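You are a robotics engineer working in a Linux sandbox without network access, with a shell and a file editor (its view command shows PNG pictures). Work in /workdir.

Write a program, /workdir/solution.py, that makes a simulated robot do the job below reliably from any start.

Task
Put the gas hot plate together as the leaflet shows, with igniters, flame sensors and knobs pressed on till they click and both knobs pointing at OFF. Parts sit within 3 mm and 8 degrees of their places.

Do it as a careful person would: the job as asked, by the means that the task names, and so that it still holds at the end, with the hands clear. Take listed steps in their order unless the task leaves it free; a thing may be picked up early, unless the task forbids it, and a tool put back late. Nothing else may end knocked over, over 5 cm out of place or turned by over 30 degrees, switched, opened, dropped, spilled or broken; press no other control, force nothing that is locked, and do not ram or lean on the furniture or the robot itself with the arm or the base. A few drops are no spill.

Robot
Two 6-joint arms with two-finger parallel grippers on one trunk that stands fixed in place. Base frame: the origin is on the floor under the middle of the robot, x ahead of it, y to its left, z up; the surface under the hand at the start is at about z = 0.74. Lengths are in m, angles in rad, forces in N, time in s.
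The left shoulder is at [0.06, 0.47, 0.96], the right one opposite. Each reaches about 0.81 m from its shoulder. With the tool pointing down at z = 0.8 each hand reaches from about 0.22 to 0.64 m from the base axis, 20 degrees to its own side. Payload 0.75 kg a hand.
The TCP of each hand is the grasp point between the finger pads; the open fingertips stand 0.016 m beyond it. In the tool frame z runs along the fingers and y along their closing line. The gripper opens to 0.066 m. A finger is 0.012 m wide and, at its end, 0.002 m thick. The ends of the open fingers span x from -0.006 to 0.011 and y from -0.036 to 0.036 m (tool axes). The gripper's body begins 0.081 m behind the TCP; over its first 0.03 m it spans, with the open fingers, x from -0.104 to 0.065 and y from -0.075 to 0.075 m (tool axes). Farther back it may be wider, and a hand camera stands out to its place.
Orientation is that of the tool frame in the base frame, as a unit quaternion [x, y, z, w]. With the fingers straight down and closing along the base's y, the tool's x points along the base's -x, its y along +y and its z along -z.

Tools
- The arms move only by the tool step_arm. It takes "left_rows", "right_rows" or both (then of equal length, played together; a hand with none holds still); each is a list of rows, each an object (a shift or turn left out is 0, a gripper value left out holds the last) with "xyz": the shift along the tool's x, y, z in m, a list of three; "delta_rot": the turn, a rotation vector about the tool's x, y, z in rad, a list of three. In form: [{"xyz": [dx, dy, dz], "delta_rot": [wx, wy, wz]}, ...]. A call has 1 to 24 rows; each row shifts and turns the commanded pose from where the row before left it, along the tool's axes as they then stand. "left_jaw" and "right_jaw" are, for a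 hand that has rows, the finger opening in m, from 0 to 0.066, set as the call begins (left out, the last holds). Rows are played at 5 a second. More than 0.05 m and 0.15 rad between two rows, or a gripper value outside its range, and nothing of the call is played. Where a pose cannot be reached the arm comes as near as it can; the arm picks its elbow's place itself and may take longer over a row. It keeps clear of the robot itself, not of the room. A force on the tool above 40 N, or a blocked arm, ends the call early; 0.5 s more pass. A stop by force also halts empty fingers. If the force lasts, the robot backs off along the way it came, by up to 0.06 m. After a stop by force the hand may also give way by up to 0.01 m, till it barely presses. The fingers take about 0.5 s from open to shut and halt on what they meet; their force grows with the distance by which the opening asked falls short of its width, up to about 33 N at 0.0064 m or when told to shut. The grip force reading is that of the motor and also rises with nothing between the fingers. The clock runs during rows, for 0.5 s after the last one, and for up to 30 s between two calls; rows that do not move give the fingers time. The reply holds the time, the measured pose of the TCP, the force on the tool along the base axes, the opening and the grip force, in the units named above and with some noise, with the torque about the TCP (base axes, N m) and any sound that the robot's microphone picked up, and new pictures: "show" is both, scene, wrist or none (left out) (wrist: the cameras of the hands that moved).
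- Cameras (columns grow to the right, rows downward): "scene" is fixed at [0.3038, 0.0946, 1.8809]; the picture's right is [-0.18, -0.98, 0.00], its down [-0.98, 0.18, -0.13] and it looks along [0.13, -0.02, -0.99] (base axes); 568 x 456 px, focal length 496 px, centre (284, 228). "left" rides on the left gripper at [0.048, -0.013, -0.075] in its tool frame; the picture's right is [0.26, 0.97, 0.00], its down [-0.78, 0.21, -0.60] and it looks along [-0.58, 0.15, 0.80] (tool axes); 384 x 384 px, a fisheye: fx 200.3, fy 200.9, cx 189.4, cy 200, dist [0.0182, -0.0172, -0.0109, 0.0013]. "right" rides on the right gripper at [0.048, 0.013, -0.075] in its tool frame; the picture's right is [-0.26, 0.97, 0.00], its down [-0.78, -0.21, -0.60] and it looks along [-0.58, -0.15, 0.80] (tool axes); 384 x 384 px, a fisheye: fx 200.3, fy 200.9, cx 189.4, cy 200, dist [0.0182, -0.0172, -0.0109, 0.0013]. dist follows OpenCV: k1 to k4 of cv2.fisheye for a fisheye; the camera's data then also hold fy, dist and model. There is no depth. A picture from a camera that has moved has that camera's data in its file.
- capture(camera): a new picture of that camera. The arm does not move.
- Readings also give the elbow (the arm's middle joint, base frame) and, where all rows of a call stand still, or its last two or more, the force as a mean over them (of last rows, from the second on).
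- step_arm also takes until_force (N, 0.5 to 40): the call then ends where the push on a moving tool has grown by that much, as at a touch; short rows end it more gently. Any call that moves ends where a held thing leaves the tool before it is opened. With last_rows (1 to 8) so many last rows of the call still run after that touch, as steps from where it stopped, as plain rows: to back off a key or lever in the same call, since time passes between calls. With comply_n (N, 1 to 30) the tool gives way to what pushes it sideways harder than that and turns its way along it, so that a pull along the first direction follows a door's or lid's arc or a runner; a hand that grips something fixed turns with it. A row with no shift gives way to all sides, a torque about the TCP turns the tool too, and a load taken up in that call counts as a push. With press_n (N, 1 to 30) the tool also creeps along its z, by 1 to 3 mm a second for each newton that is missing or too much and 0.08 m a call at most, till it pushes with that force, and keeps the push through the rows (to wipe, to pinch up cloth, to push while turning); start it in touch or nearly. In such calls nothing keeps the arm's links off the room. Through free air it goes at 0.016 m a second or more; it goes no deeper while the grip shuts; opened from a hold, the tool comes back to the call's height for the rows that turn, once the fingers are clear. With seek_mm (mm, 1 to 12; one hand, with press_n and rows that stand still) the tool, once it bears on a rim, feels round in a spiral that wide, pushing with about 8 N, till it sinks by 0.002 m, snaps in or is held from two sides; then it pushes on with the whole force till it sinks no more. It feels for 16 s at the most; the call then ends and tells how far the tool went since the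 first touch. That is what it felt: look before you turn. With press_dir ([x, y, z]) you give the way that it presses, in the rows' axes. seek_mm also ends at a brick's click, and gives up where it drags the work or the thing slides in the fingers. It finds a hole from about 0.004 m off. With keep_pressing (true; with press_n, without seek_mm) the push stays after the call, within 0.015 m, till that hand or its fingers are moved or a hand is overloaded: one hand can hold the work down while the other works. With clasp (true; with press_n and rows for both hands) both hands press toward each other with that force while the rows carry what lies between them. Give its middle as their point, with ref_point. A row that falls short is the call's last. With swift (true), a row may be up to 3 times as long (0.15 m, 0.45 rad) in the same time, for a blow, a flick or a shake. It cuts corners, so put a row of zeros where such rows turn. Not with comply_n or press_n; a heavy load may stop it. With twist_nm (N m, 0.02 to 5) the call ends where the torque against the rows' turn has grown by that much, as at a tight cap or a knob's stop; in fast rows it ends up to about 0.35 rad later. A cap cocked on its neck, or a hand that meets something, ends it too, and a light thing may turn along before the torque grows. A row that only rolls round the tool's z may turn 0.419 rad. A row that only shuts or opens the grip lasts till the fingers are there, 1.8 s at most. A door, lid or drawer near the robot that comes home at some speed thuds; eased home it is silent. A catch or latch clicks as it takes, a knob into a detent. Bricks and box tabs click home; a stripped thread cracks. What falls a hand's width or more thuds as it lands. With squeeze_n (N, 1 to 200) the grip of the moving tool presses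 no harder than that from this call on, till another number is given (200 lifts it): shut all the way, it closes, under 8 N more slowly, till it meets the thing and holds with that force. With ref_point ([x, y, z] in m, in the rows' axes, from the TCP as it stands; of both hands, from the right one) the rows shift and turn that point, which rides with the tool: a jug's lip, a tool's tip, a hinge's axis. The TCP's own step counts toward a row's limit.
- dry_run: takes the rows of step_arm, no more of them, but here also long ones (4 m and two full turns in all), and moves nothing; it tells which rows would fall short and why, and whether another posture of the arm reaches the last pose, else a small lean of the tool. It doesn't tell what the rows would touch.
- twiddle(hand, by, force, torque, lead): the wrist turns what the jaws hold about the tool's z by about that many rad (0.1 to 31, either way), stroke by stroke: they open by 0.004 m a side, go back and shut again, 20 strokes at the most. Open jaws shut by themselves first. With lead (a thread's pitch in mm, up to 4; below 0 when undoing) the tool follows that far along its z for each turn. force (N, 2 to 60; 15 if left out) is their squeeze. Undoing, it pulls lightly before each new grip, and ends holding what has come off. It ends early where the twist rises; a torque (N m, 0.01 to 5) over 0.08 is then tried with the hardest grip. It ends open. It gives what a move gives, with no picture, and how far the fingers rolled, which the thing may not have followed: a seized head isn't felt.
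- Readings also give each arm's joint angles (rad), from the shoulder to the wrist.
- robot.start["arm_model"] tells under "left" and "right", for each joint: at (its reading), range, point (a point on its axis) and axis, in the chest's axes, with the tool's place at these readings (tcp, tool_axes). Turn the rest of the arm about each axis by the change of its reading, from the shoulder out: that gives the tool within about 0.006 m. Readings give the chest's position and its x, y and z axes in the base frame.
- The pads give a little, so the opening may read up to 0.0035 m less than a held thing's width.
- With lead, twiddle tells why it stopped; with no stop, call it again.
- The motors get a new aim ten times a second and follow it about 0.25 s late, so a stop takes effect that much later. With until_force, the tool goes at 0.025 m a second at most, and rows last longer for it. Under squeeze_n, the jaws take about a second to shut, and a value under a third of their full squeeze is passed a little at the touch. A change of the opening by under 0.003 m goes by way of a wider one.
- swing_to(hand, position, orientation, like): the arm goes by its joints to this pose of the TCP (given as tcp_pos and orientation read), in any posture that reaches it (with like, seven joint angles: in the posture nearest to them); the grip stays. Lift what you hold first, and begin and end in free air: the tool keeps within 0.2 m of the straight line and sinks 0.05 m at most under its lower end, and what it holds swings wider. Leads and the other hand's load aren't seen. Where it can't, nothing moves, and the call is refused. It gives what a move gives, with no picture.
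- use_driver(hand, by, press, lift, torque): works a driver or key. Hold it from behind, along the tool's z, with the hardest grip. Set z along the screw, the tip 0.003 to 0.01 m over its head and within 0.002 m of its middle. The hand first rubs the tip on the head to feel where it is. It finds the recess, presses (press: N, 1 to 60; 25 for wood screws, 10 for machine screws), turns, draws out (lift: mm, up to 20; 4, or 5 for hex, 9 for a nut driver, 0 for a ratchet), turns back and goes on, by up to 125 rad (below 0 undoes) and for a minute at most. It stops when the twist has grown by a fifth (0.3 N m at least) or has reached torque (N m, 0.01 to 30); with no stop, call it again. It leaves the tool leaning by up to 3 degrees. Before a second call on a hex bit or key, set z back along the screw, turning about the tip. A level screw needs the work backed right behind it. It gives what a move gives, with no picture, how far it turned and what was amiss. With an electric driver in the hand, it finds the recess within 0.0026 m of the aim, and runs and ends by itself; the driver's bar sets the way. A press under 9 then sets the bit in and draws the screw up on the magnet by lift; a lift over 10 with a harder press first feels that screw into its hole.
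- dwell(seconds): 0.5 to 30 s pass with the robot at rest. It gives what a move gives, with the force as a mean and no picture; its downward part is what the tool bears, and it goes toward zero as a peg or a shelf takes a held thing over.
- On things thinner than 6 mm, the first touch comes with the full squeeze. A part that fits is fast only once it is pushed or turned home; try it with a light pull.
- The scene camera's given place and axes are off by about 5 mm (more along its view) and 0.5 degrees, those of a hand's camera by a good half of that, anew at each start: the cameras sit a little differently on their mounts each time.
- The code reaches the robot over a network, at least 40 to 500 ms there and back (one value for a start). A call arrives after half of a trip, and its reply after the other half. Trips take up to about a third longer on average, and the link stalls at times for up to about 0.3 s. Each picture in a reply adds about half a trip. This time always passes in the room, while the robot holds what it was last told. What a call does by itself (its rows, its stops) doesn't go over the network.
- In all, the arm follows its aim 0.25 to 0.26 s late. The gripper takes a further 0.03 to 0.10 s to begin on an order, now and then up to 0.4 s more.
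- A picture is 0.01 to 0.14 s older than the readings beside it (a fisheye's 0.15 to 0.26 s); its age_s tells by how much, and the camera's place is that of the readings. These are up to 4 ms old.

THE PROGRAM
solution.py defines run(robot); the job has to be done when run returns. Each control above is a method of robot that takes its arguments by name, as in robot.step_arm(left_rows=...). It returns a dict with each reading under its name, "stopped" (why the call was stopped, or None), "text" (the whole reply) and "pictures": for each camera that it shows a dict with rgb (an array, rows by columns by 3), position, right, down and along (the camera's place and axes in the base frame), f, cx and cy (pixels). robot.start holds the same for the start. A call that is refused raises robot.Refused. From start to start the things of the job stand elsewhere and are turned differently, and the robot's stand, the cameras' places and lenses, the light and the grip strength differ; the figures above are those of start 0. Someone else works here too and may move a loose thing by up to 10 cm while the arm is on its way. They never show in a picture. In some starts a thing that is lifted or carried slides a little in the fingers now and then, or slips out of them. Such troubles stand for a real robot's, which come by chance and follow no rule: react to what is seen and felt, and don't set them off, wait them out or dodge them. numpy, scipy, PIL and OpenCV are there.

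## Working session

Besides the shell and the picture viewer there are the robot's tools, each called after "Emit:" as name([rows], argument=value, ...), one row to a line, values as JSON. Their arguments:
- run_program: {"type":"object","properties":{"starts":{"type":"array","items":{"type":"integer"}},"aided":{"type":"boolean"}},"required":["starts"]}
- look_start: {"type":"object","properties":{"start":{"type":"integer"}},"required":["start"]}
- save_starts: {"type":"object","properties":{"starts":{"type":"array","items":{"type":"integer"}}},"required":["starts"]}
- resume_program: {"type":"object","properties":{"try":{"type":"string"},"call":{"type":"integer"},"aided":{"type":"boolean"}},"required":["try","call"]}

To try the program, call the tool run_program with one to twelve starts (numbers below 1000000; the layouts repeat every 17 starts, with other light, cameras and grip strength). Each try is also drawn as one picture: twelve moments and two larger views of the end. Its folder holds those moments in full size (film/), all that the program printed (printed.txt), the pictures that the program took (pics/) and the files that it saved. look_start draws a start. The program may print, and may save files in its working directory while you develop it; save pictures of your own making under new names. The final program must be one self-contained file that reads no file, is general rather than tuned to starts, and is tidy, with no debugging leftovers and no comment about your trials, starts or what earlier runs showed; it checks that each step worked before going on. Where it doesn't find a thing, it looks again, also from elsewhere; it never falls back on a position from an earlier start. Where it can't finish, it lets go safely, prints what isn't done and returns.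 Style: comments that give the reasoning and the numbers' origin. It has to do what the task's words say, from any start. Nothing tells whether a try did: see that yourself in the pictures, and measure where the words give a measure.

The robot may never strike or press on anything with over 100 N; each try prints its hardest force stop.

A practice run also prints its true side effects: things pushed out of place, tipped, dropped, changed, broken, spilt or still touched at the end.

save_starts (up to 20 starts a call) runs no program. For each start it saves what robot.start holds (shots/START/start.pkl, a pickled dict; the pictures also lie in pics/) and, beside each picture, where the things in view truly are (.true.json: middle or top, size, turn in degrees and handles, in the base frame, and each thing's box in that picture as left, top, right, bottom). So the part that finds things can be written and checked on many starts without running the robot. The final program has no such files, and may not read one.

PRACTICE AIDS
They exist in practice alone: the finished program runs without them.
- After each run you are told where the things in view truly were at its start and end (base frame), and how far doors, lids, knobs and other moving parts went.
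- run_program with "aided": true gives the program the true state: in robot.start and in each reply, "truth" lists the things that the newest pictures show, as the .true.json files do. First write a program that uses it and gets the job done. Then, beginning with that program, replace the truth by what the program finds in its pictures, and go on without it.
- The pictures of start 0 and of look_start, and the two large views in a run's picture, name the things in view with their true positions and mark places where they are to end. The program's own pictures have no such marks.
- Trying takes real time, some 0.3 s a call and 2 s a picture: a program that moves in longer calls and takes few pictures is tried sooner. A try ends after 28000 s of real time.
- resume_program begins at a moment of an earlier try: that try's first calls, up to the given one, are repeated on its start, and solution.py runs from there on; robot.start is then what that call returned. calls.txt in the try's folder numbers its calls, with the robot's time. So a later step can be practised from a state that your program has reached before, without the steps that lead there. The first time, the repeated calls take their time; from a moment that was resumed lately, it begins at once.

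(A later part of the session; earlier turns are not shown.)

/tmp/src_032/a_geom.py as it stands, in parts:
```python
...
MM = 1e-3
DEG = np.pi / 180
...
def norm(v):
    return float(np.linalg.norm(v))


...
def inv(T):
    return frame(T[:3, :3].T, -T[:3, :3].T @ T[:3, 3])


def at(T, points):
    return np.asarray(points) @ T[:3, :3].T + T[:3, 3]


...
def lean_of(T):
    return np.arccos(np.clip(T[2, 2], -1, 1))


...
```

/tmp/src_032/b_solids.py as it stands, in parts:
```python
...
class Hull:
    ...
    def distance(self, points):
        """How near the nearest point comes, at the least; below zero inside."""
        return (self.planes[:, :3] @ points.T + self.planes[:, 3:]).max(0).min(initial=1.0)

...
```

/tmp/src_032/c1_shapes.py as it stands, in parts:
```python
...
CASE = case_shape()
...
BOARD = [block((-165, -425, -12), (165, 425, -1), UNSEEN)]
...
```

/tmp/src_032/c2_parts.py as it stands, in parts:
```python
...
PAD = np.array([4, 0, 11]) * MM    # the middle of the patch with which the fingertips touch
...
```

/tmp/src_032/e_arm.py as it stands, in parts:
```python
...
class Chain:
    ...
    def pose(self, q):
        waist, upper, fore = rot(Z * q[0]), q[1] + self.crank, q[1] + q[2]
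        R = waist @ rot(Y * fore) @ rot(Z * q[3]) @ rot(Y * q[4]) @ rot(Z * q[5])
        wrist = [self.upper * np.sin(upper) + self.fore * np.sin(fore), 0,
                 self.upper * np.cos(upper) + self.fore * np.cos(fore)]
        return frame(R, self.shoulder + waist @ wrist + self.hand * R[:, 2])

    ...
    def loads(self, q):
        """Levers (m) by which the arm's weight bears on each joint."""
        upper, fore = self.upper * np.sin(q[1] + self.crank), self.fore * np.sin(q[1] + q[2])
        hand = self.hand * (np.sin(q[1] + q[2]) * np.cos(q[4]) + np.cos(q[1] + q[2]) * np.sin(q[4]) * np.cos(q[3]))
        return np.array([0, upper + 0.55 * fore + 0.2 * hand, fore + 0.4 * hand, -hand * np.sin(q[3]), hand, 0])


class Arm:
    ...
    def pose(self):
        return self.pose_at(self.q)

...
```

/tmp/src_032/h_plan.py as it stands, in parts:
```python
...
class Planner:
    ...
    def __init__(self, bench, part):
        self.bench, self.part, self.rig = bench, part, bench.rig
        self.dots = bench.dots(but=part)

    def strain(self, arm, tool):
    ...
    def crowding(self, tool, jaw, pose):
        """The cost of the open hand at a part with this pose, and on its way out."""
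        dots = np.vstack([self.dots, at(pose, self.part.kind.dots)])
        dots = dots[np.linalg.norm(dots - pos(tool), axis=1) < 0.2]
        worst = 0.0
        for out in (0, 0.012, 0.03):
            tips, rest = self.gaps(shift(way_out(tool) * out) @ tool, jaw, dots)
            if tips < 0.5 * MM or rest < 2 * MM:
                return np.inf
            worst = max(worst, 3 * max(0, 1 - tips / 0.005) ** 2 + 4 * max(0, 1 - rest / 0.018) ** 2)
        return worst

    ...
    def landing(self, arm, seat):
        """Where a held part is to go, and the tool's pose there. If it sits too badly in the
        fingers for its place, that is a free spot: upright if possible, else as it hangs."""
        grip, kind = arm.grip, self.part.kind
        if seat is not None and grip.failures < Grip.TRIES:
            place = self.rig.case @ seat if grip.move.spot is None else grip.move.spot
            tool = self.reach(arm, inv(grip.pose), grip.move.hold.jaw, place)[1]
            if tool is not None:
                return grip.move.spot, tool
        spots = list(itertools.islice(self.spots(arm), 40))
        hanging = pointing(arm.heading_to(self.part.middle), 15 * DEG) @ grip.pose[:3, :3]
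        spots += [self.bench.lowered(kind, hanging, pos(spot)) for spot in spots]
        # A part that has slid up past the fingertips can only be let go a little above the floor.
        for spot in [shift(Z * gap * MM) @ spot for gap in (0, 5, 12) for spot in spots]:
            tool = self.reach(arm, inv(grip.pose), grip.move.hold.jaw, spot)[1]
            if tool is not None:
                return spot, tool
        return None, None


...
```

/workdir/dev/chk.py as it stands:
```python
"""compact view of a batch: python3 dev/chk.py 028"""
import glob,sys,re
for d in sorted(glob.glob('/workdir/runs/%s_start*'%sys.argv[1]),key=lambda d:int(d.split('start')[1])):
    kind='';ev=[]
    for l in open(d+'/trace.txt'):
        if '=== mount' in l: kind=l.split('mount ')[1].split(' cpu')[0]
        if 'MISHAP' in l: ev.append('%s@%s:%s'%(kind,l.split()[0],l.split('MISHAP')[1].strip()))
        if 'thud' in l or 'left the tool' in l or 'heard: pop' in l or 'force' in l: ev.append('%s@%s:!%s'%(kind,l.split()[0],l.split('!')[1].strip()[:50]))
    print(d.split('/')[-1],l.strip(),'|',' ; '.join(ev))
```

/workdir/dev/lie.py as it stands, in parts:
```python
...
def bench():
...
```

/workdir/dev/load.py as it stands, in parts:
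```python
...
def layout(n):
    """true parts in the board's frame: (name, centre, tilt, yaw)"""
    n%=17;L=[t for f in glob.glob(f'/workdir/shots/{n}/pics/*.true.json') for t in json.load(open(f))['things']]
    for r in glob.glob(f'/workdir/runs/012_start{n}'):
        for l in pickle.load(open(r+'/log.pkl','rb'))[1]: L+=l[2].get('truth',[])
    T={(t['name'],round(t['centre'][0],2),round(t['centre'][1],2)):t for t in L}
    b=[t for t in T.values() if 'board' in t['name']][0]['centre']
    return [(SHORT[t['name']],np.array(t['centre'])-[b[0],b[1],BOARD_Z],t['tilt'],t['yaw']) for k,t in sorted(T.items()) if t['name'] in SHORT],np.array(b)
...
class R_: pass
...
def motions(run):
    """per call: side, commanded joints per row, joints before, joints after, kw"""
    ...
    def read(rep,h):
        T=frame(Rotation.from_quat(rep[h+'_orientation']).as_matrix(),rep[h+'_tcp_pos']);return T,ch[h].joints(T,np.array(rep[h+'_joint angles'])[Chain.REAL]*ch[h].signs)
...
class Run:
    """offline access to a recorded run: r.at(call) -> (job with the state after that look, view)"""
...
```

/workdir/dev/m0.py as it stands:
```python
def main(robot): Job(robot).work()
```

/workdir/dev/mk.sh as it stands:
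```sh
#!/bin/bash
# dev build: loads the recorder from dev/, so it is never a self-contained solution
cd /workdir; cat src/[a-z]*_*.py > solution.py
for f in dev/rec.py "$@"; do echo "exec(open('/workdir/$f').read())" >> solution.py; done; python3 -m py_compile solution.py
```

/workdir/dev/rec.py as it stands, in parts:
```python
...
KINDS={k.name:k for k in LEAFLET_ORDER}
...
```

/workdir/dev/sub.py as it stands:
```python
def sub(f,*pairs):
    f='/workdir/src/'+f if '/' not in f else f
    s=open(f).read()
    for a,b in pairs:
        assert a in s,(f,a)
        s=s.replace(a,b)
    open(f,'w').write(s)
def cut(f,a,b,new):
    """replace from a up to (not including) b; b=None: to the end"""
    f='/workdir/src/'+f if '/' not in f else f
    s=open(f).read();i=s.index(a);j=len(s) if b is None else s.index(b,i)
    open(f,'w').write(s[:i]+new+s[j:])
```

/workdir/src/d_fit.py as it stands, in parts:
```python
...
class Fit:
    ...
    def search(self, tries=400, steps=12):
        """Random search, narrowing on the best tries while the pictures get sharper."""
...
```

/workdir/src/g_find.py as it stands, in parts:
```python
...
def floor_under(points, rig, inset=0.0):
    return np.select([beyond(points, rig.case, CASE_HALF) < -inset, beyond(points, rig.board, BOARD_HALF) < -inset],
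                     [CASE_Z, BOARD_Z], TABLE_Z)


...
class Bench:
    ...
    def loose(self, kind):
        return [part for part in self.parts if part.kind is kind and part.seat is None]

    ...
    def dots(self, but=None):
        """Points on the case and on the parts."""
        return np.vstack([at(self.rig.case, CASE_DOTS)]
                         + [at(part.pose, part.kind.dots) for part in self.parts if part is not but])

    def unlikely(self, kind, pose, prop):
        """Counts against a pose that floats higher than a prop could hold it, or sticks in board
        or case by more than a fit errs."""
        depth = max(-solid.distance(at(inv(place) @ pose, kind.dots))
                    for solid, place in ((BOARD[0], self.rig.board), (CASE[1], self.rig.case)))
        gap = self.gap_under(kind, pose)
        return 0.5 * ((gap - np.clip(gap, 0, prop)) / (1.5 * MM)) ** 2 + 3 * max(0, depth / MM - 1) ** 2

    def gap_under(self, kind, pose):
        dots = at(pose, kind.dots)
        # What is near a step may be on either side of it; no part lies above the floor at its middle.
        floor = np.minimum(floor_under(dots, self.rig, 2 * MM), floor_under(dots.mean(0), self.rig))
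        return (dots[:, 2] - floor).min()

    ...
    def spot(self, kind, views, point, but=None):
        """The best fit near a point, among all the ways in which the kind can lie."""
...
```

```bash
cd /workdir && cat > /tmp/e.py <<'E'
exec(open('/workdir/dev/sub.py').read())
sub('h_plan.py',("""        self.dots = bench.dots(but=part)
""","""        self.dots, self.own_dots = bench.dots(but=part), part.kind.dots
"""),
("at(pose, self.part.kind.dots)])","at(pose, self.own_dots)])"),
("""        grip, kind = arm.grip, self.part.kind
""","""        grip, kind = arm.grip, self.part.kind
        self.own_dots = self.own_dots[:0]    # the fingers are round it already
"""),
("for gap in (0, 5, 12)","for gap in (0, 5, 12, 25)"))
E
python3 /tmp/e.py; awk '$1>=217 && $1<=245' runs/033_start124/trace.txt | cut -c1-150; awk '$1>=355 && $1<=380' runs/033_start127/trace.txt | cut -c1-150;  awk '$1>=138 && $1<=156' runs/033_start126/trace.txt | cut -c1-150
```

```text
217   travel right True [-2.1  1.  -1.1]
221   travel left True [ 0.9 -0.7  3.7]
221   look@221 0.66 0.79 
221   spot large cap q0.75 m47 lean 0 [ 1.7  0.1 -2.2  1.5 -6.9 -0. ]
224   ease 3 True [ 0.4 -0.1 -0.5]
224   look@224 0.82 0.63 
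226   ease 2 True [ 0.2  0.4 -0.5]
228   MISHAP the fingers missed it
229 route large cap left tilt 25 0.2  q [-1.1  0.8  1.5  0.   0.5  0. ]
232   travel left True [1.2 1.1 0.2]
232   look@232 - 0.67 
232   spot large cap q0.18 m-55 lean 0 [ 9.6 -5.1  1.1 -0.1  0.1  0. ]
232   MISHAP it is not where it was
233 CIRCLE [ 0.3 -0.   0.8] 4
234   travel left True [-1.   0.5 -0.5]
234   look@234 0.75 0.83 
235   travel left True [-0.8  0.8 -0.8]
235   look@235 0.89 0.84 
236   travel left True [-1.  -0.  -1.3]
236   look@236 0.93 0.83 
237   travel left True [0.6 1.  0.3]
237   look@237 0.77 0.80 
237 found grate[ 135 -358   28]1 grate[101 326  29]0 ll cap[-161    8    9]0 knob[-147  408   18]19 knob[-162 -389   12]0 ge cap[ -97 -108    9]0
237 route large cap left tilt 30 0.4  q [-1.1  0.9  1.2  0.5  0.7 -0.8]
240   travel left True [ 0.3 -0.7 -2. ]
240   look@240 0.65 0.87 
240   spot large cap q0.75 m46 lean 1 [ 0.9  0.2 -1.4 -0.4 -0.3  0. ]
245   ease 5 True [ 0.2 -0.9  0.8]
245   look@245 0.55 0.85 
358   travel right True [4.  0.3 4.4]
358   look@358 - 0.89 
358   spot knob q0.75 m30 lean 0 [-0.4  1.5  1.2 -0.1 -0.2  0.1]
361   ease 3 True [-0.2 -0.1  0.4]
361   look@361 - 0.87 
364   ease 3 True [-0.2  0.3  0.3]
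366   MISHAP the fingers missed it
367 route knob right tilt 30 2.8  q [ 0.2  0.6  1.8  0.4  1.1 -2.5]
370   travel right True [ 1.8 -0.8  0.4]
370   look@370 - 0.87 
370   spot knob q0.07 m-48 lean 0 [  1.7  -4.8  -1.1   0.2  -0.  102. ]
370   MISHAP it is not where it was
371 CIRCLE [ 0.4 -0.3  0.8] 4
373   travel right True [ 0.6  0.6 -0.1]
373   look@373 - 0.91 
374   travel right True [-0.8 -0.5 -0.5]
374   look@374 - 0.92 
375   travel right True [-3.7 -1.1 -2.4]
375   look@375 - 0.91 
376   travel right True [-2.9  0.6  4. ]
376   look@376 - 0.90 
376 found knob[  18 -338   12]0
376 route knob right tilt 40 3.3  q [ 0.2  0.9  1.3  0.5  1.4 -2.4]
380   travel right True [-0.6 -2.8 -4.7]
380   look@380 - 0.88 
380   spot knob q0.82 m42 lean 0 [-1.1  1.  -0.2 -0.5 -0.3  0.8]
140   travel left True [ 0.6  0.4 -0.5]
140   look@140 0.80 0.88 
140   spot drip ring q0.73 m71 lean 0 [29.3  2.4  1.9 -0.8  0.3  0. ]
140 route drip ring left tilt 0 0.4  q [-0.6  0.4  2.  -0.   0.7 -0.1]
143   travel left True [-1.1  0.7  0.7]
143   look@143 - 0.87 
143   spot drip ring q0.32 m-134 lean 1 [ 0.3 -0.2  0.3 -0.6  0.1  0. ]
147   ease 4 True [ 0.3  0.4 -0.6]
147   look@147 - 0.93 
147   MISHAP it has moved
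148 CIRCLE [0.4 0.3 0.8] 4
149   travel left True [0.9 1.  1.1]
149   look@149 0.75 0.89 
150   travel left True [-0.2  2.1 -0.4]
150   look@150 0.71 0.88 
151   travel left True [-0.9  0.6 -1.7]
151   look@151 0.92 0.81 
152   travel left True [ 0.7 -1.2  0. ]
152   look@152 - 0.86 
152 found l head[ -83 -156   10]0 grate[ 151 -290   28]0 e head[-111  159   12]1 grate[147 349  28]0 p ring[-105 -283   11]7 knob[-68 381  12]0 ll cap
152 route drip ring left tilt 0 0.4  q [-0.2  0.6  1.8 -0.   0.8  0. ]
155   travel left True [-0.2  0.3 -0.1]
155   look@155 - 0.90 
155   spot drip ring q0.65 m68 lean 2 [-0.5 -2.9  1.6 -1.1 -1.9 -0. ]
```

```bash
cd /workdir && dev/mk.sh dev/m0.py
```

```text
(no output)
```

Emit:
run_program(starts=[129,130,131,132,133,134,135,136,137,138])

```text
start 129: the program ran to its end; ended at 864 s after 379 calls; force stops 0; side effects: none; picture: runs/034_start129/film.png
truly, at the start (base frame, m): chrome drip ring middle [0.436, 0.299, 0.759], turned -98.0 degrees; large burner head middle [0.39, 0.17, 0.764], turned -90.0 degrees; large burner cap middle [0.409, -0.023, 0.759], turned -174.0 degrees; iron grate middle [0.645, 0.368, 0.779], turned 134.0 degrees; chrome drip ring middle [0.41, -0.27, 0.759], turned -90.0 degrees; small burner head middle [0.499, -0.449, 0.752], turned -6.0 degrees; small burner cap middle [0.351, 0.071, 0.759], turned 176.0 degrees; iron grate middle [0.649, -0.344, 0.779], turned 47.0 degrees; white igniter middle [0.318, -0.053, 0.745], turned -90.0 degrees; copper flame sensor middle [0.467, 0.426, 0.766], turned 135.0 degrees; burner knob middle [0.365, 0.42, 0.763], turned 27.0 degrees; white igniter middle [0.339, -0.109, 0.766], turned -72.0 degrees; copper flame sensor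 middle [0.445, -0.352, 0.766], turned 77.0 degrees; burner knob middle [0.326, -0.414, 0.759], turned 30.0 degrees; hot plate case middle [0.555, 0.01, 0.791], turned -90.0 degrees; hot plate job board middle [0.5, 0.01, 0.748], turned -90.0 degrees
truly, at the end (base frame, m): chrome drip ring middle [0.567, 0.105, 0.821], turned -160.0 degrees; large burner head middle [0.566, 0.105, 0.832], turned -103.0 degrees; large burner cap middle [0.566, 0.105, 0.845], turned 171.0 degrees; iron grate middle [0.567, 0.104, 0.841], turned 89.0 degrees; chrome drip ring middle [0.566, -0.084, 0.821], turned -12.0 degrees; small burner head middle [0.567, -0.084, 0.832], turned 85.0 degrees; small burner cap middle [0.568, -0.085, 0.845], turned 161.0 degrees; iron grate middle [0.566, -0.085, 0.841], turned 90.0 degrees; white igniter middle [0.533, 0.105, 0.833], turned 114.0 degrees; burner knob middle [0.484, 0.04, 0.828], turned -90.0 degrees; burner knob middle [0.484, -0.02, 0.828], turned -90.0 degrees
drip ring: the fingers missed it
drip ring: it is not where it was
The hot plate is put together.

start 130: the program ran to its end; ended at 740 s after 357 calls; force stops 0; side effects: none; picture: runs/034_start130/film.png
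truly, at the start (base frame, m): chrome drip ring middle [0.36, 0.24, 0.759], turned -90.0 degrees; large burner head middle [0.293, 0.116, 0.764], turned -54.0 degrees; large burner cap middle [0.29, -0.196, 0.759], turned -104.0 degrees; iron grate middle [0.586, 0.298, 0.779], turned 162.0 degrees; chrome drip ring middle [0.36, -0.32, 0.759], turned -90.0 degrees; small burner head middle [0.368, -0.186, 0.764], turned -170.0 degrees; small burner cap middle [0.34, 0.038, 0.759], turned -90.0 degrees; iron grate middle [0.56, -0.382, 0.779], turned -64.0 degrees; white igniter middle [0.384, 0.065, 0.766], turned 56.0 degrees; copper flame sensor middle [0.462, 0.364, 0.766], turned -96.0 degrees; burner knob middle [0.35, 0.355, 0.763], turned -115.0 degrees; white igniter middle [0.354, -0.04, 0.766], turned 96.0 degrees; copper flame sensor middle [0.416, -0.405, 0.766], turned -100.0 degrees; burner knob middle [0.329, -0.457, 0.763], turned -110.0 degrees; hot plate case middle [0.505, -0.04, 0.791], turned -90.0 degrees; hot plate job board middle [0.45, -0.04, 0.748], turned -90.0 degrees
truly, at the end (base frame, m): chrome drip ring middle [0.517, 0.056, 0.821], turned -164.0 degrees; large burner head middle [0.517, 0.055, 0.832], turned -85.0 degrees; large burner cap middle [0.518, 0.055, 0.845], turned 14.0 degrees; iron grate middle [0.517, 0.055, 0.841], turned 90.0 degrees; chrome drip ring middle [0.518, -0.136, 0.821], turned -47.0 degrees; small burner head middle [0.517, -0.135, 0.832], turned -141.0 degrees; small burner cap middle [0.516, -0.136, 0.845], turned -106.0 degrees; iron grate middle [0.517, -0.135, 0.841], turned 1.0 degrees; white igniter middle [0.483, 0.055, 0.833], turned 26.0 degrees; burner knob middle [0.434, -0.01, 0.828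], turned -91.0 degrees; white igniter middle [0.487, -0.135, 0.833], turned 80.0 degrees; copper flame sensor middle [0.547, -0.135, 0.834], turned -69.0 degrees; burner knob middle [0.434, -0.07, 0.828], turned -89.0 degrees
The hot plate is put together.

start 131: the program ran to its end; ended at 743 s after 350 calls; force stops 0; side effects: none; picture: runs/034_start131/film.png
truly, at the start (base frame, m): chrome drip ring middle [0.33, 0.344, 0.759], turned 75.0 degrees; large burner head middle [0.293, 0.209, 0.764], turned 153.0 degrees; large burner cap middle [0.306, 0.003, 0.759], turned -179.0 degrees; iron grate middle [0.554, 0.339, 0.779], turned -91.0 degrees; chrome drip ring middle [0.36, -0.22, 0.759], turned -90.0 degrees; small burner head middle [0.34, -0.1, 0.764], turned -90.0 degrees; small burner cap middle [0.34, 0.138, 0.759], turned -90.0 degrees; iron grate middle [0.55, -0.232, 0.779], turned -171.0 degrees; white igniter middle [0.38, 0.123, 0.766], turned -89.0 degrees; copper flame sensor middle [0.454, 0.37, 0.766], turned 34.0 degrees; burner knob middle [0.303, 0.475, 0.763], turned -33.0 degrees; white igniter middle [0.369, 0.032, 0.766], turned -120.0 degrees; copper flame sensor middle [0.401, -0.36, 0.766], turned 41.0 degrees; burner knob middle [0.357, -0.36, 0.763], turned -151.0 degrees; hot plate case middle [0.505, 0.06, 0.791], turned -90.0 degrees; hot plate job board middle [0.45, 0.06, 0.748], turned -90.0 degrees
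truly, at the end (base frame, m): chrome drip ring middle [0.516, 0.156, 0.821], turned 60.0 degrees; large burner head middle [0.517, 0.155, 0.832], turned 140.0 degrees; large burner cap middle [0.517, 0.155, 0.845], turned -165.0 degrees; iron grate middle [0.517, 0.155, 0.841], turned -90.0 degrees; chrome drip ring middle [0.516, -0.035, 0.821], turned -179.0 degrees; small burner head middle [0.517, -0.035, 0.832], turned -63.0 degrees; small burner cap middle [0.517, -0.035, 0.845], turned -105.0 degrees; iron grate middle [0.517, -0.036, 0.841], turned -180.0 degrees; white igniter middle [0.483, 0.155, 0.833], turned -119.0 degrees; copper flame sensor middle [0.551, 0.155, 0.834], turned 19.0 degrees; burner knob middle [0.434, 0.09, 0.828], turned -91.0 degrees; white igniter middle [0.487, -0.035, 0.833], turned -121.0 degrees; copper flame sensor middle [0.547, -0.035, 0.834], turned 130.0 degrees; burner knob middle [0.434, 0.03, 0.828], turned -91.0 degrees
The hot plate is put together.

start 132: the program ran to its end; ended at 1034 s after 470 calls; force stops 0; side effects: none; picture: runs/034_start132/film.png
truly, at the start (base frame, m): chrome drip ring middle [0.46, 0.29, 0.759], turned -90.0 degrees; large burner head middle [0.394, 0.16, 0.764], turned 5.0 degrees; large burner cap middle [0.44, -0.068, 0.759], turned -90.0 degrees; iron grate middle [0.651, 0.332, 0.779], turned 8.0 degrees; chrome drip ring middle [0.46, -0.27, 0.759], turned -90.0 degrees; small burner head middle [0.401, -0.133, 0.764], turned 94.0 degrees; small burner cap middle [0.44, 0.088, 0.759], turned -90.0 degrees; iron grate middle [0.68, -0.345, 0.779], turned 5.0 degrees; white igniter middle [0.397, 0.106, 0.766], turned 81.0 degrees; copper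 flame sensor middle [0.469, 0.406, 0.766], turned -31.0 degrees; burner knob middle [0.375, 0.396, 0.759], turned -75.0 degrees; white igniter middle [0.39, 0.0, 0.766], turned -46.0 degrees; burner knob middle [0.409, -0.386, 0.763], turned -29.0 degrees; hot plate job board middle [0.55, 0.01, 0.748], turned -90.0 degrees; hot plate case middle [0.605, 0.01, 0.791], turned -90.0 degrees
truly, at the end (base frame, m): chrome drip ring middle [0.618, 0.104, 0.821], turned 118.0 degrees; large burner head middle [0.617, 0.105, 0.832], turned -27.0 degrees; large burner cap middle [0.618, 0.105, 0.845], turned -78.0 degrees; iron grate middle [0.617, 0.106, 0.841], turned 0.0 degrees; chrome drip ring middle [0.616, -0.086, 0.821], turned -166.0 degrees; small burner head middle [0.617, -0.085, 0.832], turned 131.0 degrees; small burner cap middle [0.616, -0.085, 0.845], turned -115.0 degrees; iron grate middle [0.616, -0.086, 0.841], turned 0.0 degrees; white igniter middle [0.583, 0.105, 0.833], turned 123.0 degrees; burner knob middle [0.534, 0.04, 0.828], turned -90.0 degrees; copper flame sensor middle [0.647, -0.085, 0.834], turned -97.0 degrees; burner knob middle [0.534, -0.02, 0.828], turned -90.0 degrees
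drip ring: it has moved
small cap: the fingers met something
The hot plate is put together.

start 133: the program ran to its end; ended at 731 s after 349 calls; force stops 0; side effects: none; picture: runs/034_start133/film.png
truly, at the start (base frame, m): chrome drip ring middle [0.36, 0.29, 0.759], turned -90.0 degrees; large burner head middle [0.358, 0.106, 0.764], turned 5.0 degrees; large burner cap middle [0.34, -0.068, 0.759], turned -90.0 degrees; iron grate middle [0.585, 0.372, 0.779], turned -80.0 degrees; chrome drip ring middle [0.36, -0.27, 0.759], turned -90.0 degrees; small burner head middle [0.321, -0.138, 0.764], turned 47.0 degrees; small burner cap middle [0.314, 0.033, 0.759], turned -162.0 degrees; iron grate middle [0.582, -0.319, 0.779], turned -163.0 degrees; white igniter middle [0.363, 0.025, 0.766], turned -48.0 degrees; copper flame sensor middle [0.449, 0.341, 0.766], turned -73.0 degrees; burner knob middle [0.276, 0.421, 0.76], turned 38.0 degrees; white igniter middle [0.275, -0.083, 0.754], turned -8.0 degrees; copper flame sensor middle [0.417, -0.4, 0.766], turned -64.0 degrees; burner knob middle [0.282, -0.421, 0.759], turned 106.0 degrees; hot plate case middle [0.505, 0.01, 0.791], turned -90.0 degrees; hot plate job board middle [0.45, 0.01, 0.748], turned -90.0 degrees
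truly, at the end (base frame, m): chrome drip ring middle [0.516, 0.104, 0.821], turned -112.0 degrees; large burner head middle [0.517, 0.105, 0.832], turned -24.0 degrees; large burner cap middle [0.518, 0.105, 0.845], turned -76.0 degrees; iron grate middle [0.517, 0.104, 0.841], turned -91.0 degrees; chrome drip ring middle [0.517, -0.086, 0.821], turned -122.0 degrees; small burner head middle [0.516, -0.085, 0.832], turned 32.0 degrees; small burner cap middle [0.516, -0.085, 0.845], turned 168.0 degrees; iron grate middle [0.517, -0.085, 0.841], turned -90.0 degrees; white igniter middle [0.483, 0.105, 0.833], turned -63.0 degrees; burner knob middle [0.434, 0.04, 0.828], turned -91.0 degrees; white igniter middle [0.487, -0.085, 0.833], turned 7.0 degrees; burner knob middle [0.434, -0.02, 0.828], turned -92.0 degrees
The hot plate is put together.

start 134: the program ran to its end; ended at 784 s after 358 calls; force stops 0; side effects: none; picture: runs/034_start134/film.png
truly, at the start (base frame, m): chrome drip ring middle [0.326, 0.293, 0.759], turned 175.0 degrees; large burner head middle [0.34, 0.17, 0.764], turned -90.0 degrees; large burner cap middle [0.33, -0.028, 0.759], turned -48.0 degrees; iron grate middle [0.549, 0.347, 0.779], turned -95.0 degrees; chrome drip ring middle [0.335, -0.294, 0.759], turned -34.0 degrees; small burner head middle [0.34, -0.15, 0.764], turned -90.0 degrees; small burner cap middle [0.306, 0.094, 0.759], turned -2.0 degrees; iron grate middle [0.603, -0.307, 0.779], turned -26.0 degrees; white igniter middle [0.296, 0.042, 0.766], turned 57.0 degrees; copper flame sensor middle [0.42, 0.393, 0.766], turned -7.0 degrees; burner knob middle [0.305, 0.419, 0.763], turned 89.0 degrees; white igniter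 middle [0.289, -0.094, 0.766], turned -172.0 degrees; copper flame sensor middle [0.361, -0.423, 0.754], turned 48.0 degrees; burner knob middle [0.276, -0.433, 0.751], turned -125.0 degrees; hot plate case middle [0.505, 0.01, 0.791], turned -90.0 degrees; hot plate job board middle [0.45, 0.01, 0.748], turned -90.0 degrees
truly, at the end (base frame, m): chrome drip ring middle [0.518, 0.104, 0.821], turned 143.0 degrees; large burner head middle [0.516, 0.105, 0.832], turned -104.0 degrees; large burner cap middle [0.516, 0.105, 0.845], turned -32.0 degrees; iron grate middle [0.517, 0.106, 0.841], turned -90.0 degrees; chrome drip ring middle [0.516, -0.085, 0.821], turned 12.0 degrees; small burner head middle [0.517, -0.085, 0.832], turned -59.0 degrees; small burner cap middle [0.517, -0.085, 0.845], turned -32.0 degrees; iron grate middle [0.517, -0.086, 0.841], turned 0.0 degrees; white igniter middle [0.483, 0.105, 0.833], turned 89.0 degrees; burner knob middle [0.434, 0.04, 0.828], turned -91.0 degrees; white igniter middle [0.487, -0.085, 0.833], turned 144.0 degrees; burner knob middle [0.434, -0.02, 0.828], turned -90.0 degrees
drip ring: it is not where it was
The hot plate is put together.

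start 135: the program ran to its end; ended at 834 s after 384 calls; force stops 0; side effects: none; picture: runs/034_start135/film.png
truly, at the start (base frame, m): chrome drip ring middle [0.41, 0.24, 0.759], turned -90.0 degrees; large burner head middle [0.326, 0.055, 0.76], turned 156.0 degrees; large burner cap middle [0.39, -0.118, 0.759], turned -90.0 degrees; iron grate middle [0.603, 0.325, 0.779], turned -95.0 degrees; chrome drip ring middle [0.41, -0.32, 0.759], turned -90.0 degrees; small burner head middle [0.39, -0.2, 0.764], turned -90.0 degrees; small burner cap middle [0.323, -0.199, 0.753], turned -25.0 degrees; iron grate middle [0.58, -0.326, 0.779], turned -90.0 degrees; white igniter middle [0.313, -0.025, 0.754], turned -171.0 degrees; copper flame sensor middle [0.428, 0.375, 0.766], turned -84.0 degrees; burner knob middle [0.353, 0.38, 0.763], turned 139.0 degrees; white igniter middle [0.339, -0.139, 0.766], turned -115.0 degrees; burner knob middle [0.343, -0.437, 0.763], turned 83.0 degrees; hot plate case middle [0.555, -0.04, 0.791], turned -90.0 degrees; hot plate job board middle [0.5, -0.04, 0.748], turned -90.0 degrees
truly, at the end (base frame, m): chrome drip ring middle [0.566, 0.055, 0.821], turned -89.0 degrees; large burner head middle [0.567, 0.055, 0.832], turned -62.0 degrees; large burner cap middle [0.567, 0.055, 0.845], turned -75.0 degrees; iron grate middle [0.567, 0.056, 0.841], turned -90.0 degrees; chrome drip ring middle [0.567, -0.135, 0.821], turned -31.0 degrees; small burner head middle [0.567, -0.135, 0.832], turned -47.0 degrees; small burner cap middle [0.567, -0.135, 0.845], turned -148.0 degrees; iron grate middle [0.567, -0.135, 0.841], turned -90.0 degrees; white igniter middle [0.533, 0.055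, 0.833], turned -124.0 degrees; burner knob middle [0.484, -0.01, 0.828], turned -88.0 degrees; white igniter middle [0.537, -0.135, 0.833], turned -157.0 degrees; copper flame sensor middle [0.597, -0.135, 0.834], turned 10.0 degrees; burner knob middle [0.484, -0.07, 0.828], turned -91.0 degrees
The hot plate is put together.

start 136: the program ran to its end; ended at 962 s after 405 calls; force stops 0; side effects: none; picture: runs/034_start136/film.png
truly, at the start (base frame, m): chrome drip ring middle [0.41, 0.29, 0.759], turned -90.0 degrees; large burner head middle [0.359, 0.16, 0.764], turned 162.0 degrees; large burner cap middle [0.367, -0.013, 0.759], turned -75.0 degrees; iron grate middle [0.654, 0.359, 0.779], turned -19.0 degrees; chrome drip ring middle [0.368, -0.272, 0.759], turned 38.0 degrees; small burner head middle [0.322, -0.146, 0.756], turned -89.0 degrees; small burner cap middle [0.378, 0.071, 0.759], turned -137.0 degrees; iron grate middle [0.633, -0.301, 0.779], turned 17.0 degrees; white igniter middle [0.311, 0.029, 0.754], turned 7.0 degrees; copper flame sensor middle [0.455, 0.412, 0.766], turned 25.0 degrees; burner knob middle [0.325, 0.389, 0.759], turned 97.0 degrees; white igniter middle [0.307, -0.04, 0.754], turned 81.0 degrees; copper flame sensor middle [0.522, -0.351, 0.766], turned -77.0 degrees; burner knob middle [0.418, -0.428, 0.758], turned -75.0 degrees; hot plate job board middle [0.5, 0.01, 0.748], turned -90.0 degrees; hot plate case middle [0.555, 0.01, 0.791], turned -90.0 degrees
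truly, at the end (base frame, m): chrome drip ring middle [0.568, 0.105, 0.821], turned -137.0 degrees; large burner head middle [0.567, 0.105, 0.832], turned -151.0 degrees; large burner cap middle [0.567, 0.104, 0.845], turned -61.0 degrees; iron grate middle [0.568, 0.105, 0.841], turned -90.0 degrees; chrome drip ring middle [0.566, -0.086, 0.821], turned 133.0 degrees; small burner cap middle [0.567, -0.085, 0.845], turned -149.0 degrees; iron grate middle [0.566, -0.085, 0.841], turned 91.0 degrees; white igniter middle [0.533, 0.105, 0.833], turned 38.0 degrees; burner knob middle [0.484, 0.04, 0.828], turned -88.0 degrees; burner knob middle [0.484, -0.02, 0.828], turned -91.0 degrees
drip ring: the fingers missed it
The hot plate is put together.

start 137: the program ran to its end; ended at 800 s after 378 calls; force stops 0; side effects: none; picture: runs/034_start137/film.png
truly, at the start (base frame, m): chrome drip ring middle [0.41, 0.24, 0.759], turned -90.0 degrees; large burner head middle [0.336, 0.119, 0.764], turned 18.0 degrees; large burner cap middle [0.405, -0.126, 0.759], turned -172.0 degrees; iron grate middle [0.635, 0.276, 0.779], turned -147.0 degrees; chrome drip ring middle [0.41, -0.32, 0.759], turned -90.0 degrees; small burner head middle [0.324, -0.165, 0.757], turned 81.0 degrees; small burner cap middle [0.354, 0.01, 0.759], turned 144.0 degrees; iron grate middle [0.617, -0.336, 0.779], turned -114.0 degrees; white igniter middle [0.423, -0.024, 0.766], turned 13.0 degrees; copper flame sensor middle [0.468, 0.381, 0.766], turned 26.0 degrees; burner knob middle [0.366, 0.355, 0.763], turned -138.0 degrees; white igniter middle [0.319, -0.064, 0.745], turned -93.0 degrees; copper flame sensor middle [0.465, -0.478,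 0.754], turned -163.0 degrees; burner knob middle [0.351, -0.438, 0.763], turned 129.0 degrees; hot plate case middle [0.555, -0.04, 0.791], turned -90.0 degrees; hot plate job board middle [0.5, -0.04, 0.748], turned -90.0 degrees
truly, at the end (base frame, m): chrome drip ring middle [0.566, 0.055, 0.821], turned -91.0 degrees; large burner head middle [0.566, 0.055, 0.832], turned -27.0 degrees; large burner cap middle [0.566, 0.056, 0.845], turned -172.0 degrees; iron grate middle [0.567, 0.055, 0.841], turned -180.0 degrees; chrome drip ring middle [0.567, -0.134, 0.821], turned -134.0 degrees; small burner head middle [0.567, -0.135, 0.832], turned -104.0 degrees; small burner cap middle [0.566, -0.135, 0.845], turned 114.0 degrees; iron grate middle [0.567, -0.134, 0.841], turned -89.0 degrees; white igniter middle [0.533, 0.055, 0.833], turned 0.0 degrees; burner knob middle [0.484, -0.01, 0.828], turned -89.0 degrees; white igniter middle [0.537, -0.135, 0.833], turned 112.0 degrees; copper flame sensor middle [0.597, -0.135, 0.834], turned 122.0 degrees; burner knob middle [0.484, -0.07, 0.828], turned -90.0 degrees
The hot plate is put together.

start 138: the program ran to its end; ended at 676 s after 313 calls; force stops 0; side effects: none; picture: runs/034_start138/film.png
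truly, at the start (base frame, m): chrome drip ring middle [0.331, 0.245, 0.759], turned 92.0 degrees; large burner head middle [0.363, 0.135, 0.764], turned -5.0 degrees; large burner cap middle [0.357, -0.102, 0.759], turned 41.0 degrees; iron grate middle [0.53, 0.246, 0.779], turned -90.0 degrees; chrome drip ring middle [0.36, -0.32, 0.759], turned -90.0 degrees; small burner head middle [0.34, -0.2, 0.764], turned -90.0 degrees; small burner cap middle [0.311, 0.031, 0.759], turned 167.0 degrees; iron grate middle [0.612, -0.361, 0.779], turned -169.0 degrees; white igniter middle [0.384, 0.024, 0.766], turned 172.0 degrees; copper flame sensor middle [0.421, 0.302, 0.766], turned -62.0 degrees; burner knob middle [0.321, 0.358, 0.763], turned -27.0 degrees; white igniter middle [0.293, -0.1, 0.766], turned 26.0 degrees; burner knob middle [0.319, -0.433, 0.763], turned -30.0 degrees; hot plate case middle [0.505, -0.04, 0.791], turned -90.0 degrees; hot plate job board middle [0.45, -0.04, 0.748], turned -90.0 degrees
truly, at the end (base frame, m): chrome drip ring middle [0.517, 0.056, 0.821], turned 137.0 degrees; large burner head middle [0.517, 0.055, 0.832], turned -52.0 degrees; large burner cap middle [0.518, 0.055, 0.845], turned 26.0 degrees; iron grate middle [0.517, 0.055, 0.841], turned -90.0 degrees; chrome drip ring middle [0.516, -0.135, 0.821], turned -63.0 degrees; small burner head middle [0.516, -0.135, 0.832], turned -75.0 degrees; small burner cap middle [0.516, -0.135, 0.845], turned 138.0 degrees; iron grate middle [0.517, -0.134, 0.841], turned -179.0 degrees; white igniter middle [0.483, 0.055, 0.833], turned 142.0 degrees; burner knob middle [0.434, -0.01, 0.828], turned -90.0 degrees; copper flame sensor middle [0.547, -0.135, 0.834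], turned -48.0 degrees; burner knob middle [0.434, -0.07, 0.828], turned -90.0 degrees
The hot plate is put together.
```

```bash
cd /workdir; python3 dev/chk.py 034 | grep -v '| $'; for s in 132 134 136; do grep -B7 -A0 MISHAP runs/034_start$s/trace.txt | grep -v travel | cut -c1-130; grep -A22 MISHAP runs/034_start$s/trace.txt | grep "spot" | cut -c1-130; echo; done
```

```text
034_start129 379 end cpu 91 | drip ring 95@124:the fingers missed it ; drip ring 95@128:it is not where it was
034_start132 470 end cpu 102 | drip ring 95@135:it has moved ; small cap -95@296:the fingers met something
034_start134 358 end cpu 93 | drip ring 95@102:it is not where it was
034_start136 405 end cpu 89 | drip ring 95@128:the fingers missed it
127   spot drip ring q0.54 m16 lean 2 [14.  12.5 -0.9 -3.4  1.9 -0. ]
127 route drip ring left tilt 25 1.9  q [-0.1  0.8  1.5 -0.6  0.9  1.8]
130   look@130 0.65 - 
130   spot drip ring q0.36 m-146 lean 1 [ 0.2  0.6 -0.2  1.1 -1.1  0. ]
135   ease 5 True [-1.7  0.3 -1.9]
135   look@135 0.55 - 
135   MISHAP it has moved
--
287   look@287 0.98 0.90 
287   spot small cap q0.69 m29 lean 1 [-0.4 -0.1 -0.7 -0.6 -0.9  0. ]
292   ease 5 True [0.3 2.1 2.4]
292   look@292 0.97 0.86 
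296   ease 4 True [-1.  -3.1 -3.7]
296   MISHAP the fingers met something
143   spot drip ring q0.78 m148 lean 0 [-0.1 -1.5 -0.5 -0.8  0.3 -0. ]
300   spot small cap q0.60 m14 lean 11 [-4.5 -3.2  2.9  6.3 -8.4  0.1]
303   spot small cap q0.56 m14 lean 4 [ 3.1  2.6 -1.7 -7.2  5.1 -0.6]
306   spot small cap q0.57 m29 lean 4 [ 0.6  0.5 -0.4  1.3 -0.5  0.1]

98   judge flame sensor 1 1 0.70 [-0.  -0.3  0.   0.  -0.   0. ]
98 === mount drip ring 95 cpu 49 clock 242.7
98 route drip ring left tilt 0 0.4  q [-0.4  0.3  2.3 -0.   0.6 -0.1]
102   look@102 - 0.86 
102   spot drip ring q0.25 m-92 lean 0 [23.6 -6.  -1.7  0.   0.2 -0. ]
102   MISHAP it is not where it was
110   spot drip ring q0.65 m63 lean 0 [ 0.3  1.  -0.8 -0.2  1.  -0. ]

120   look@120 - 0.88 
120   spot drip ring q0.60 m42 lean 6 [-0.3 -1.4  1.3  5.8 -3.4 -0.2]
124   ease 4 True [-0.1 -0.2 -0.6]
124   look@124 - 0.87 
126   ease 2 True [-0.6 -0.1  0.6]
128   MISHAP the fingers missed it
132   spot drip ring q0.68 m65 lean 1 [-1.8  0.9  1.5 -5.1  3.5  0.1]
```

```bash
cd /workdir && export OMP_NUM_THREADS=1 OPENBLAS_NUM_THREADS=1 && grep "route small cap" runs/034_start132/trace.txt; cat > /tmp/a.py <<'E'
exec(open('/workdir/dev/load.py').read())
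np.set_printoptions(precision=0,suppress=True,linewidth=200)
for i,h,C,q0,q1,rep,ch in motions('034_start132'):
    if 286<=i<=297:
        print(i,len(C)-1,'cmd',(C[-1]-C[0])[:5]*1e3,'moved',(q1-q0)[:5]*1e3,'lag',(q1-C[-1])[:5]*1e3,'F',rep[h+'_wrist_force'], 'loads',ch.loads(q1)[1:3]*1e3)
E
python3 /tmp/a.py; python3 - <<'E'
import glob,re,numpy as np
for b in ('029','031','032','033','034'):
    E=[]
    for f in glob.glob('/workdir/runs/%s*/trace.txt'%b):
        for l in open(f):
            m=re.search(r'ease (\d) True \[(.*)\]',l)
            if m: E.append([int(m[1]),*map(float,m[2].split())])
    E=np.array(E);xy=np.hypot(E[:,1],E[:,2]);print(b,len(E),'calls %.2f'%E[:,0].mean(),'xy pct',np.percentile(xy,[50,90,97,99]).round(1),'z',np.percentile(abs(E[:,3]),[50,90,97,99]).round(1))
E
```

```text
282 route small cap right tilt 35 0.6  q [ 1.   1.   1.   0.1  0.5 -0.2]
297 route small cap right tilt 40 1.1  q [ 1.   1.   1.1 -0.4  0.4  0.5]
300 route small cap right tilt 30 1.0  q [ 1.1  1.   1.1 -0.7  0.5  0.9]
303 route small cap right tilt 30 1.1  q [ 1.   1.1  0.9 -0.1  0.7 -0.1]
286 24 cmd [ 1230.  1196. -1072.    79.  -686.] moved [ 1230.  1200. -1075.    77.  -675.] lag [-1.  8. 11. -6. 11.] F [-5.6, -5.4, -0.1] loads [428. 336.]
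287 9 cmd [ 119.  204.  -49.   25. -205.] moved [ 120.  192.  -35.   33. -224.] lag [ 0. -4. 25.  2. -8.] F [0.7, 1.2, 1.7] loads [454. 328.]
288 7 cmd [ 10.  61.  -4. -39. -47.] moved [  6.  76. -21. -41. -31.] lag [-4. 11.  7. -1.  7.] F [-4.0, -6.9, 1.9] loads [459. 320.]
289 3 cmd [  3.   3. -23.  -1.  48.] moved [  6.   7. -28.   2.  46.] lag [-1. 15.  2.  2.  6.] F [-4.0, -5.4, 1.3] loads [460. 321.]
290 3 cmd [ -2. -53.  25.  -0. -54.] moved [  0.  -8.   9.  -6. -47.] lag [  2.  60. -14.  -3.  13.] F [5.9, 9.0, -2.4] loads [461. 324.]
291 3 cmd [ -2.   3. -19.  -0.  44.] moved [-0. -0. -2.  0. 29.] lag [ 3. 57.  4. -3. -1.] F [0.4, 0.9, -3.7] loads [460. 322.]
292 1 cmd [0. 0. 0. 0. 0.] moved [-0. -2.  2.  1. -3.] lag [ 3. 55.  6. -1. -4.] F [0.3, 1.4, -2.6] loads [460. 323.]
293 5 cmd [ -3.  61.  31.  17. -80.] moved [ -3.  19.  15.  17. -63.] lag [  3.  13. -10.  -1.  12.] F [0.2, 1.4, 2.4] loads [461. 320.]
294 4 cmd [ 0.  1. 10. -1. -1.] moved [ -0.   1.  24.  -4. -14.] lag [ 3. 13.  4. -4. -0.] F [1.3, 2.7, 1.7] loads [458. 316.]
295 3 cmd [ 0.  0. -6.  2. 13.] moved [-1. -1.  3.  9.  3.] lag [  1.  12.  12.   2. -10.] F [-1.0, -0.2, 0.8] loads [458. 316.]
296 3 cmd [ 3.  1. -9. -2.  6.] moved [-0. -0.  0. -4.  7.] lag [ -2.  11.  21.   1. -10.] F [-3.7, -5.4, 1.1] loads [458. 315.]
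297 7 cmd [  0. -99.  26.  -8.  40.] moved [  1. -61.  15.  -5.  41.] lag [-2. 49. 10.  5. -9.] F [4.4, 5.5, -3.2] loads [454. 321.]
029 453 calls 3.24 xy pct [0.5 1.2 2.  2.9] z [0.5 1.2 2.2 2.8]
031 455 calls 3.29 xy pct [0.6 1.4 2.1 2.8] z [0.5 1.7 3.5 7. ]
032 431 calls 3.25 xy pct [0.5 1.1 1.7 2.4] z [0.5 1.3 2.  3.4]
033 439 calls 3.25 xy pct [0.5 1.1 1.9 2.4] z [0.5 1.3 1.7 2.5]
034 525 calls 3.14 xy pct [0.5 1.1 1.7 2.3] z [0.5 1.3 2.1 3. ]
```

```bash
cd /workdir && export OMP_NUM_THREADS=1 OPENBLAS_NUM_THREADS=1 && cat > dev/spotb.py <<'E'
"""python3 dev/spotb.py kinds runs...: spot at the first hover of each undisturbed part, against the layout"""
exec(open('/workdir/dev/load.py').read())
import sys
np.set_printoptions(precision=1, suppress=True, linewidth=200)
names=sys.argv[1].split(',');Q=collections.defaultdict(list)
for run in sys.argv[2:]:
    r=Run(run);T=layout(int(run.split('start')[1]))[0];first=False
    for line in open(r.d+'/trace.txt'):
        if '=== mount' in line: first=True
        m=re.match(r'(\d+)\s+spot (.*?) q',line)
        if not(m and first): continue
        first=False;c,kind=int(m[1]),KINDS[m[2]]
        if not any(n in kind.name for n in names): continue
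        job,v=r.at(c);b=job.bench;P=min(b.loose(kind),key=lambda p:norm(p.middle-at(v.hand.pose,PAD)))
        f=b.spot(kind,[v],P.middle,P);mid=at(inv(job.rig.board),at(f.pose,kind.middle))
        cand=[t for t in T if t[0]==kind.name and norm((t[1]-mid)[:2])<0.012]
        if not cand: continue
        _,cen,tilt,_=cand[0];d=(mid-cen)*1e3;e=lean_of(f.pose)/DEG-tilt
        bad=norm(d[:2])>4 or abs(e)>(3 if kind.wide else 7)
        Q[kind.name].append((bad,f.quality,abs(e),norm(d[:2])))
        if bad: print(run,c,kind.name,'q%.2f m%.0f'%(f.quality,f.merit),d,'lean %.0f true %.0f before %.0f'%(e+tilt,tilt,lean_of(P.pose)/DEG),flush=True)
for k in Q: A=np.array(Q[k]);print(k,len(A),'bad',A[:,0].sum(),'q',np.percentile(A[:,1],[0,10,50]).round(2)*100,'lean err',np.percentile(A[:,2],[50,90]),'xy',np.percentile(A[:,3],[50,90]))
E
R=$(cd runs; ls -d 031* 032* 033* 034*); time python3 dev/spotb.py ring,cap,head,knob,grate $R
```

```text
031_start108 213 small head q0.72 m21 [ 1.3 -2.5  2.6] lean 26 true 0 before 30
031_start108 250 small cap q0.56 m6 [-5.  -2.8  2.8] lean 1 true 0 before 13
031_start114 216 grate q0.18 m-131 [5.  3.8 0.7] lean 0 true 0 before 1
031_start115 263 grate q0.14 m-203 [ 1.4 -0.1  2.2] lean 4 true 0 before 0
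032_start118 143 drip ring q0.64 m56 [-0.4 -0.8  6. ] lean 4 true 0 before 3
032_start118 254 small cap q0.69 m25 [-0.8  0.6 -1.1] lean 25 true 33 before 29
032_start119 230 small cap q0.08 m-61 [-2.2  5.   6.9] lean 25 true 0 before 0
033_start122 107 drip ring q0.67 m77 [-0.5 -0.8  0.7] lean 3 true 0 before 3
033_start124 109 drip ring q0.59 m39 [-0.7  0.2  5.4] lean 4 true 0 before 3
033_start125 294 grate q0.10 m-166 [-10.7   1.3  -0.1] lean 0 true 0 before 0
034_start130 142 drip ring q0.58 m21 [ 0.5 -0.9  0.5] lean 4 true 0 before 2
034_start136 120 drip ring q0.60 m42 [-0.5 -1.6  5.3] lean 6 true 0 before 2
drip ring 64 bad 5.0 q [56. 62. 67.] lean err [1.  2.4] xy [0.8 1.6]
large head 34 bad 0.0 q [61. 66. 72.] lean err [0.9 3.1] xy [0.7 1.4]
small head 34 bad 1.0 q [61. 63. 70.] lean err [2.1 3.4] xy [0.7 1.2]
large cap 34 bad 0.0 q [59. 64. 78.] lean err [0.4 0.7] xy [0.6 0.8]
small cap 34 bad 3.0 q [ 8. 63. 74.] lean err [0.7 5.2] xy [0.7 2.1]
grate 67 bad 3.0 q [10. 62. 75.] lean err [0.5 0.8] xy [0.4 0.8]
knob 66 bad 0.0 q [47. 61. 73.] lean err [0.6 1.5] xy [0.8 1.5]
real	3m36.628s
user	3m37.288s
sys	0m9.442s
```

```bash
cd /workdir && export OMP_NUM_THREADS=1 OPENBLAS_NUM_THREADS=1 && cat > /tmp/e.py <<'E'
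exec(open('/workdir/dev/sub.py').read())
cut('g_find.py',"    def unlikely(","    def gap_under",'''    def unlikely(self, kind, pose, prop):
        """Counts against a pose that floats higher than a prop could hold it, leans on nothing,
        or sticks in board or case by more than a fit errs."""
        dots, gap = at(pose, kind.dots), self.gap_under(kind, pose)
        depth = max(-solid.distance(at(inv(place), dots))
                    for solid, place in ((BOARD[0], self.rig.board), (CASE[1], self.rig.case)))
        raised = dots[(dots - at(pose, kind.middle))[:, :2] @ pose[:2, 2] <= 0]
        lifted = (raised[:, 2] - floor_under(raised, self.rig, -3 * MM)).min() - gap - prop
        return (0.5 * ((gap - np.clip(gap, 0, prop)) / (1.5 * MM)) ** 2 + 3 * max(0, depth / MM - 1) ** 2
                + max(0, lifted / MM - 1) ** 2)

''')
E
python3 /tmp/e.py; R=$(cd runs; ls -d 031* 032* 033* 034*); time python3 dev/spotb.py ring,cap,head,knob $R
```

```text
031_start108 213 small head q0.72 m20 [ 1.3 -2.5  2.6] lean 26 true 0 before 30
031_start108 250 small cap q0.56 m6 [-5.  -2.8  2.8] lean 1 true 0 before 13
032_start118 143 drip ring q0.64 m48 [-0.4 -0.8  6. ] lean 4 true 0 before 3
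032_start118 254 small cap q0.69 m25 [-0.8  0.6 -1.1] lean 25 true 33 before 29
032_start119 230 small cap q0.08 m-65 [-2.2  5.   6.9] lean 25 true 0 before 0
033_start122 107 drip ring q0.67 m71 [-0.5 -0.8  0.7] lean 3 true 0 before 3
033_start124 109 drip ring q0.59 m30 [-0.7  0.2  5.4] lean 4 true 0 before 3
034_start130 142 drip ring q0.58 m10 [ 0.5 -0.9  0.5] lean 4 true 0 before 2
034_start136 120 drip ring q0.57 m22 [ 0.4 -0.3  4.2] lean 4 true 0 before 2
drip ring 64 bad 5.0 q [56. 62. 67.] lean err [1. 2.] xy [0.8 1.6]
large head 34 bad 0.0 q [61. 66. 72.] lean err [0.9 3.1] xy [0.7 1.4]
small head 34 bad 1.0 q [61. 63. 70.] lean err [2.1 3.4] xy [0.7 1.2]
large cap 34 bad 0.0 q [59. 64. 78.] lean err [0.4 0.7] xy [0.6 0.8]
small cap 34 bad 3.0 q [ 8. 63. 74.] lean err [0.7 5.2] xy [0.7 2.1]
knob 66 bad 0.0 q [47. 61. 73.] lean err [0.6 1.5] xy [0.8 1.5]
real	2m29.213s
user	2m29.699s
sys	0m4.063s
```

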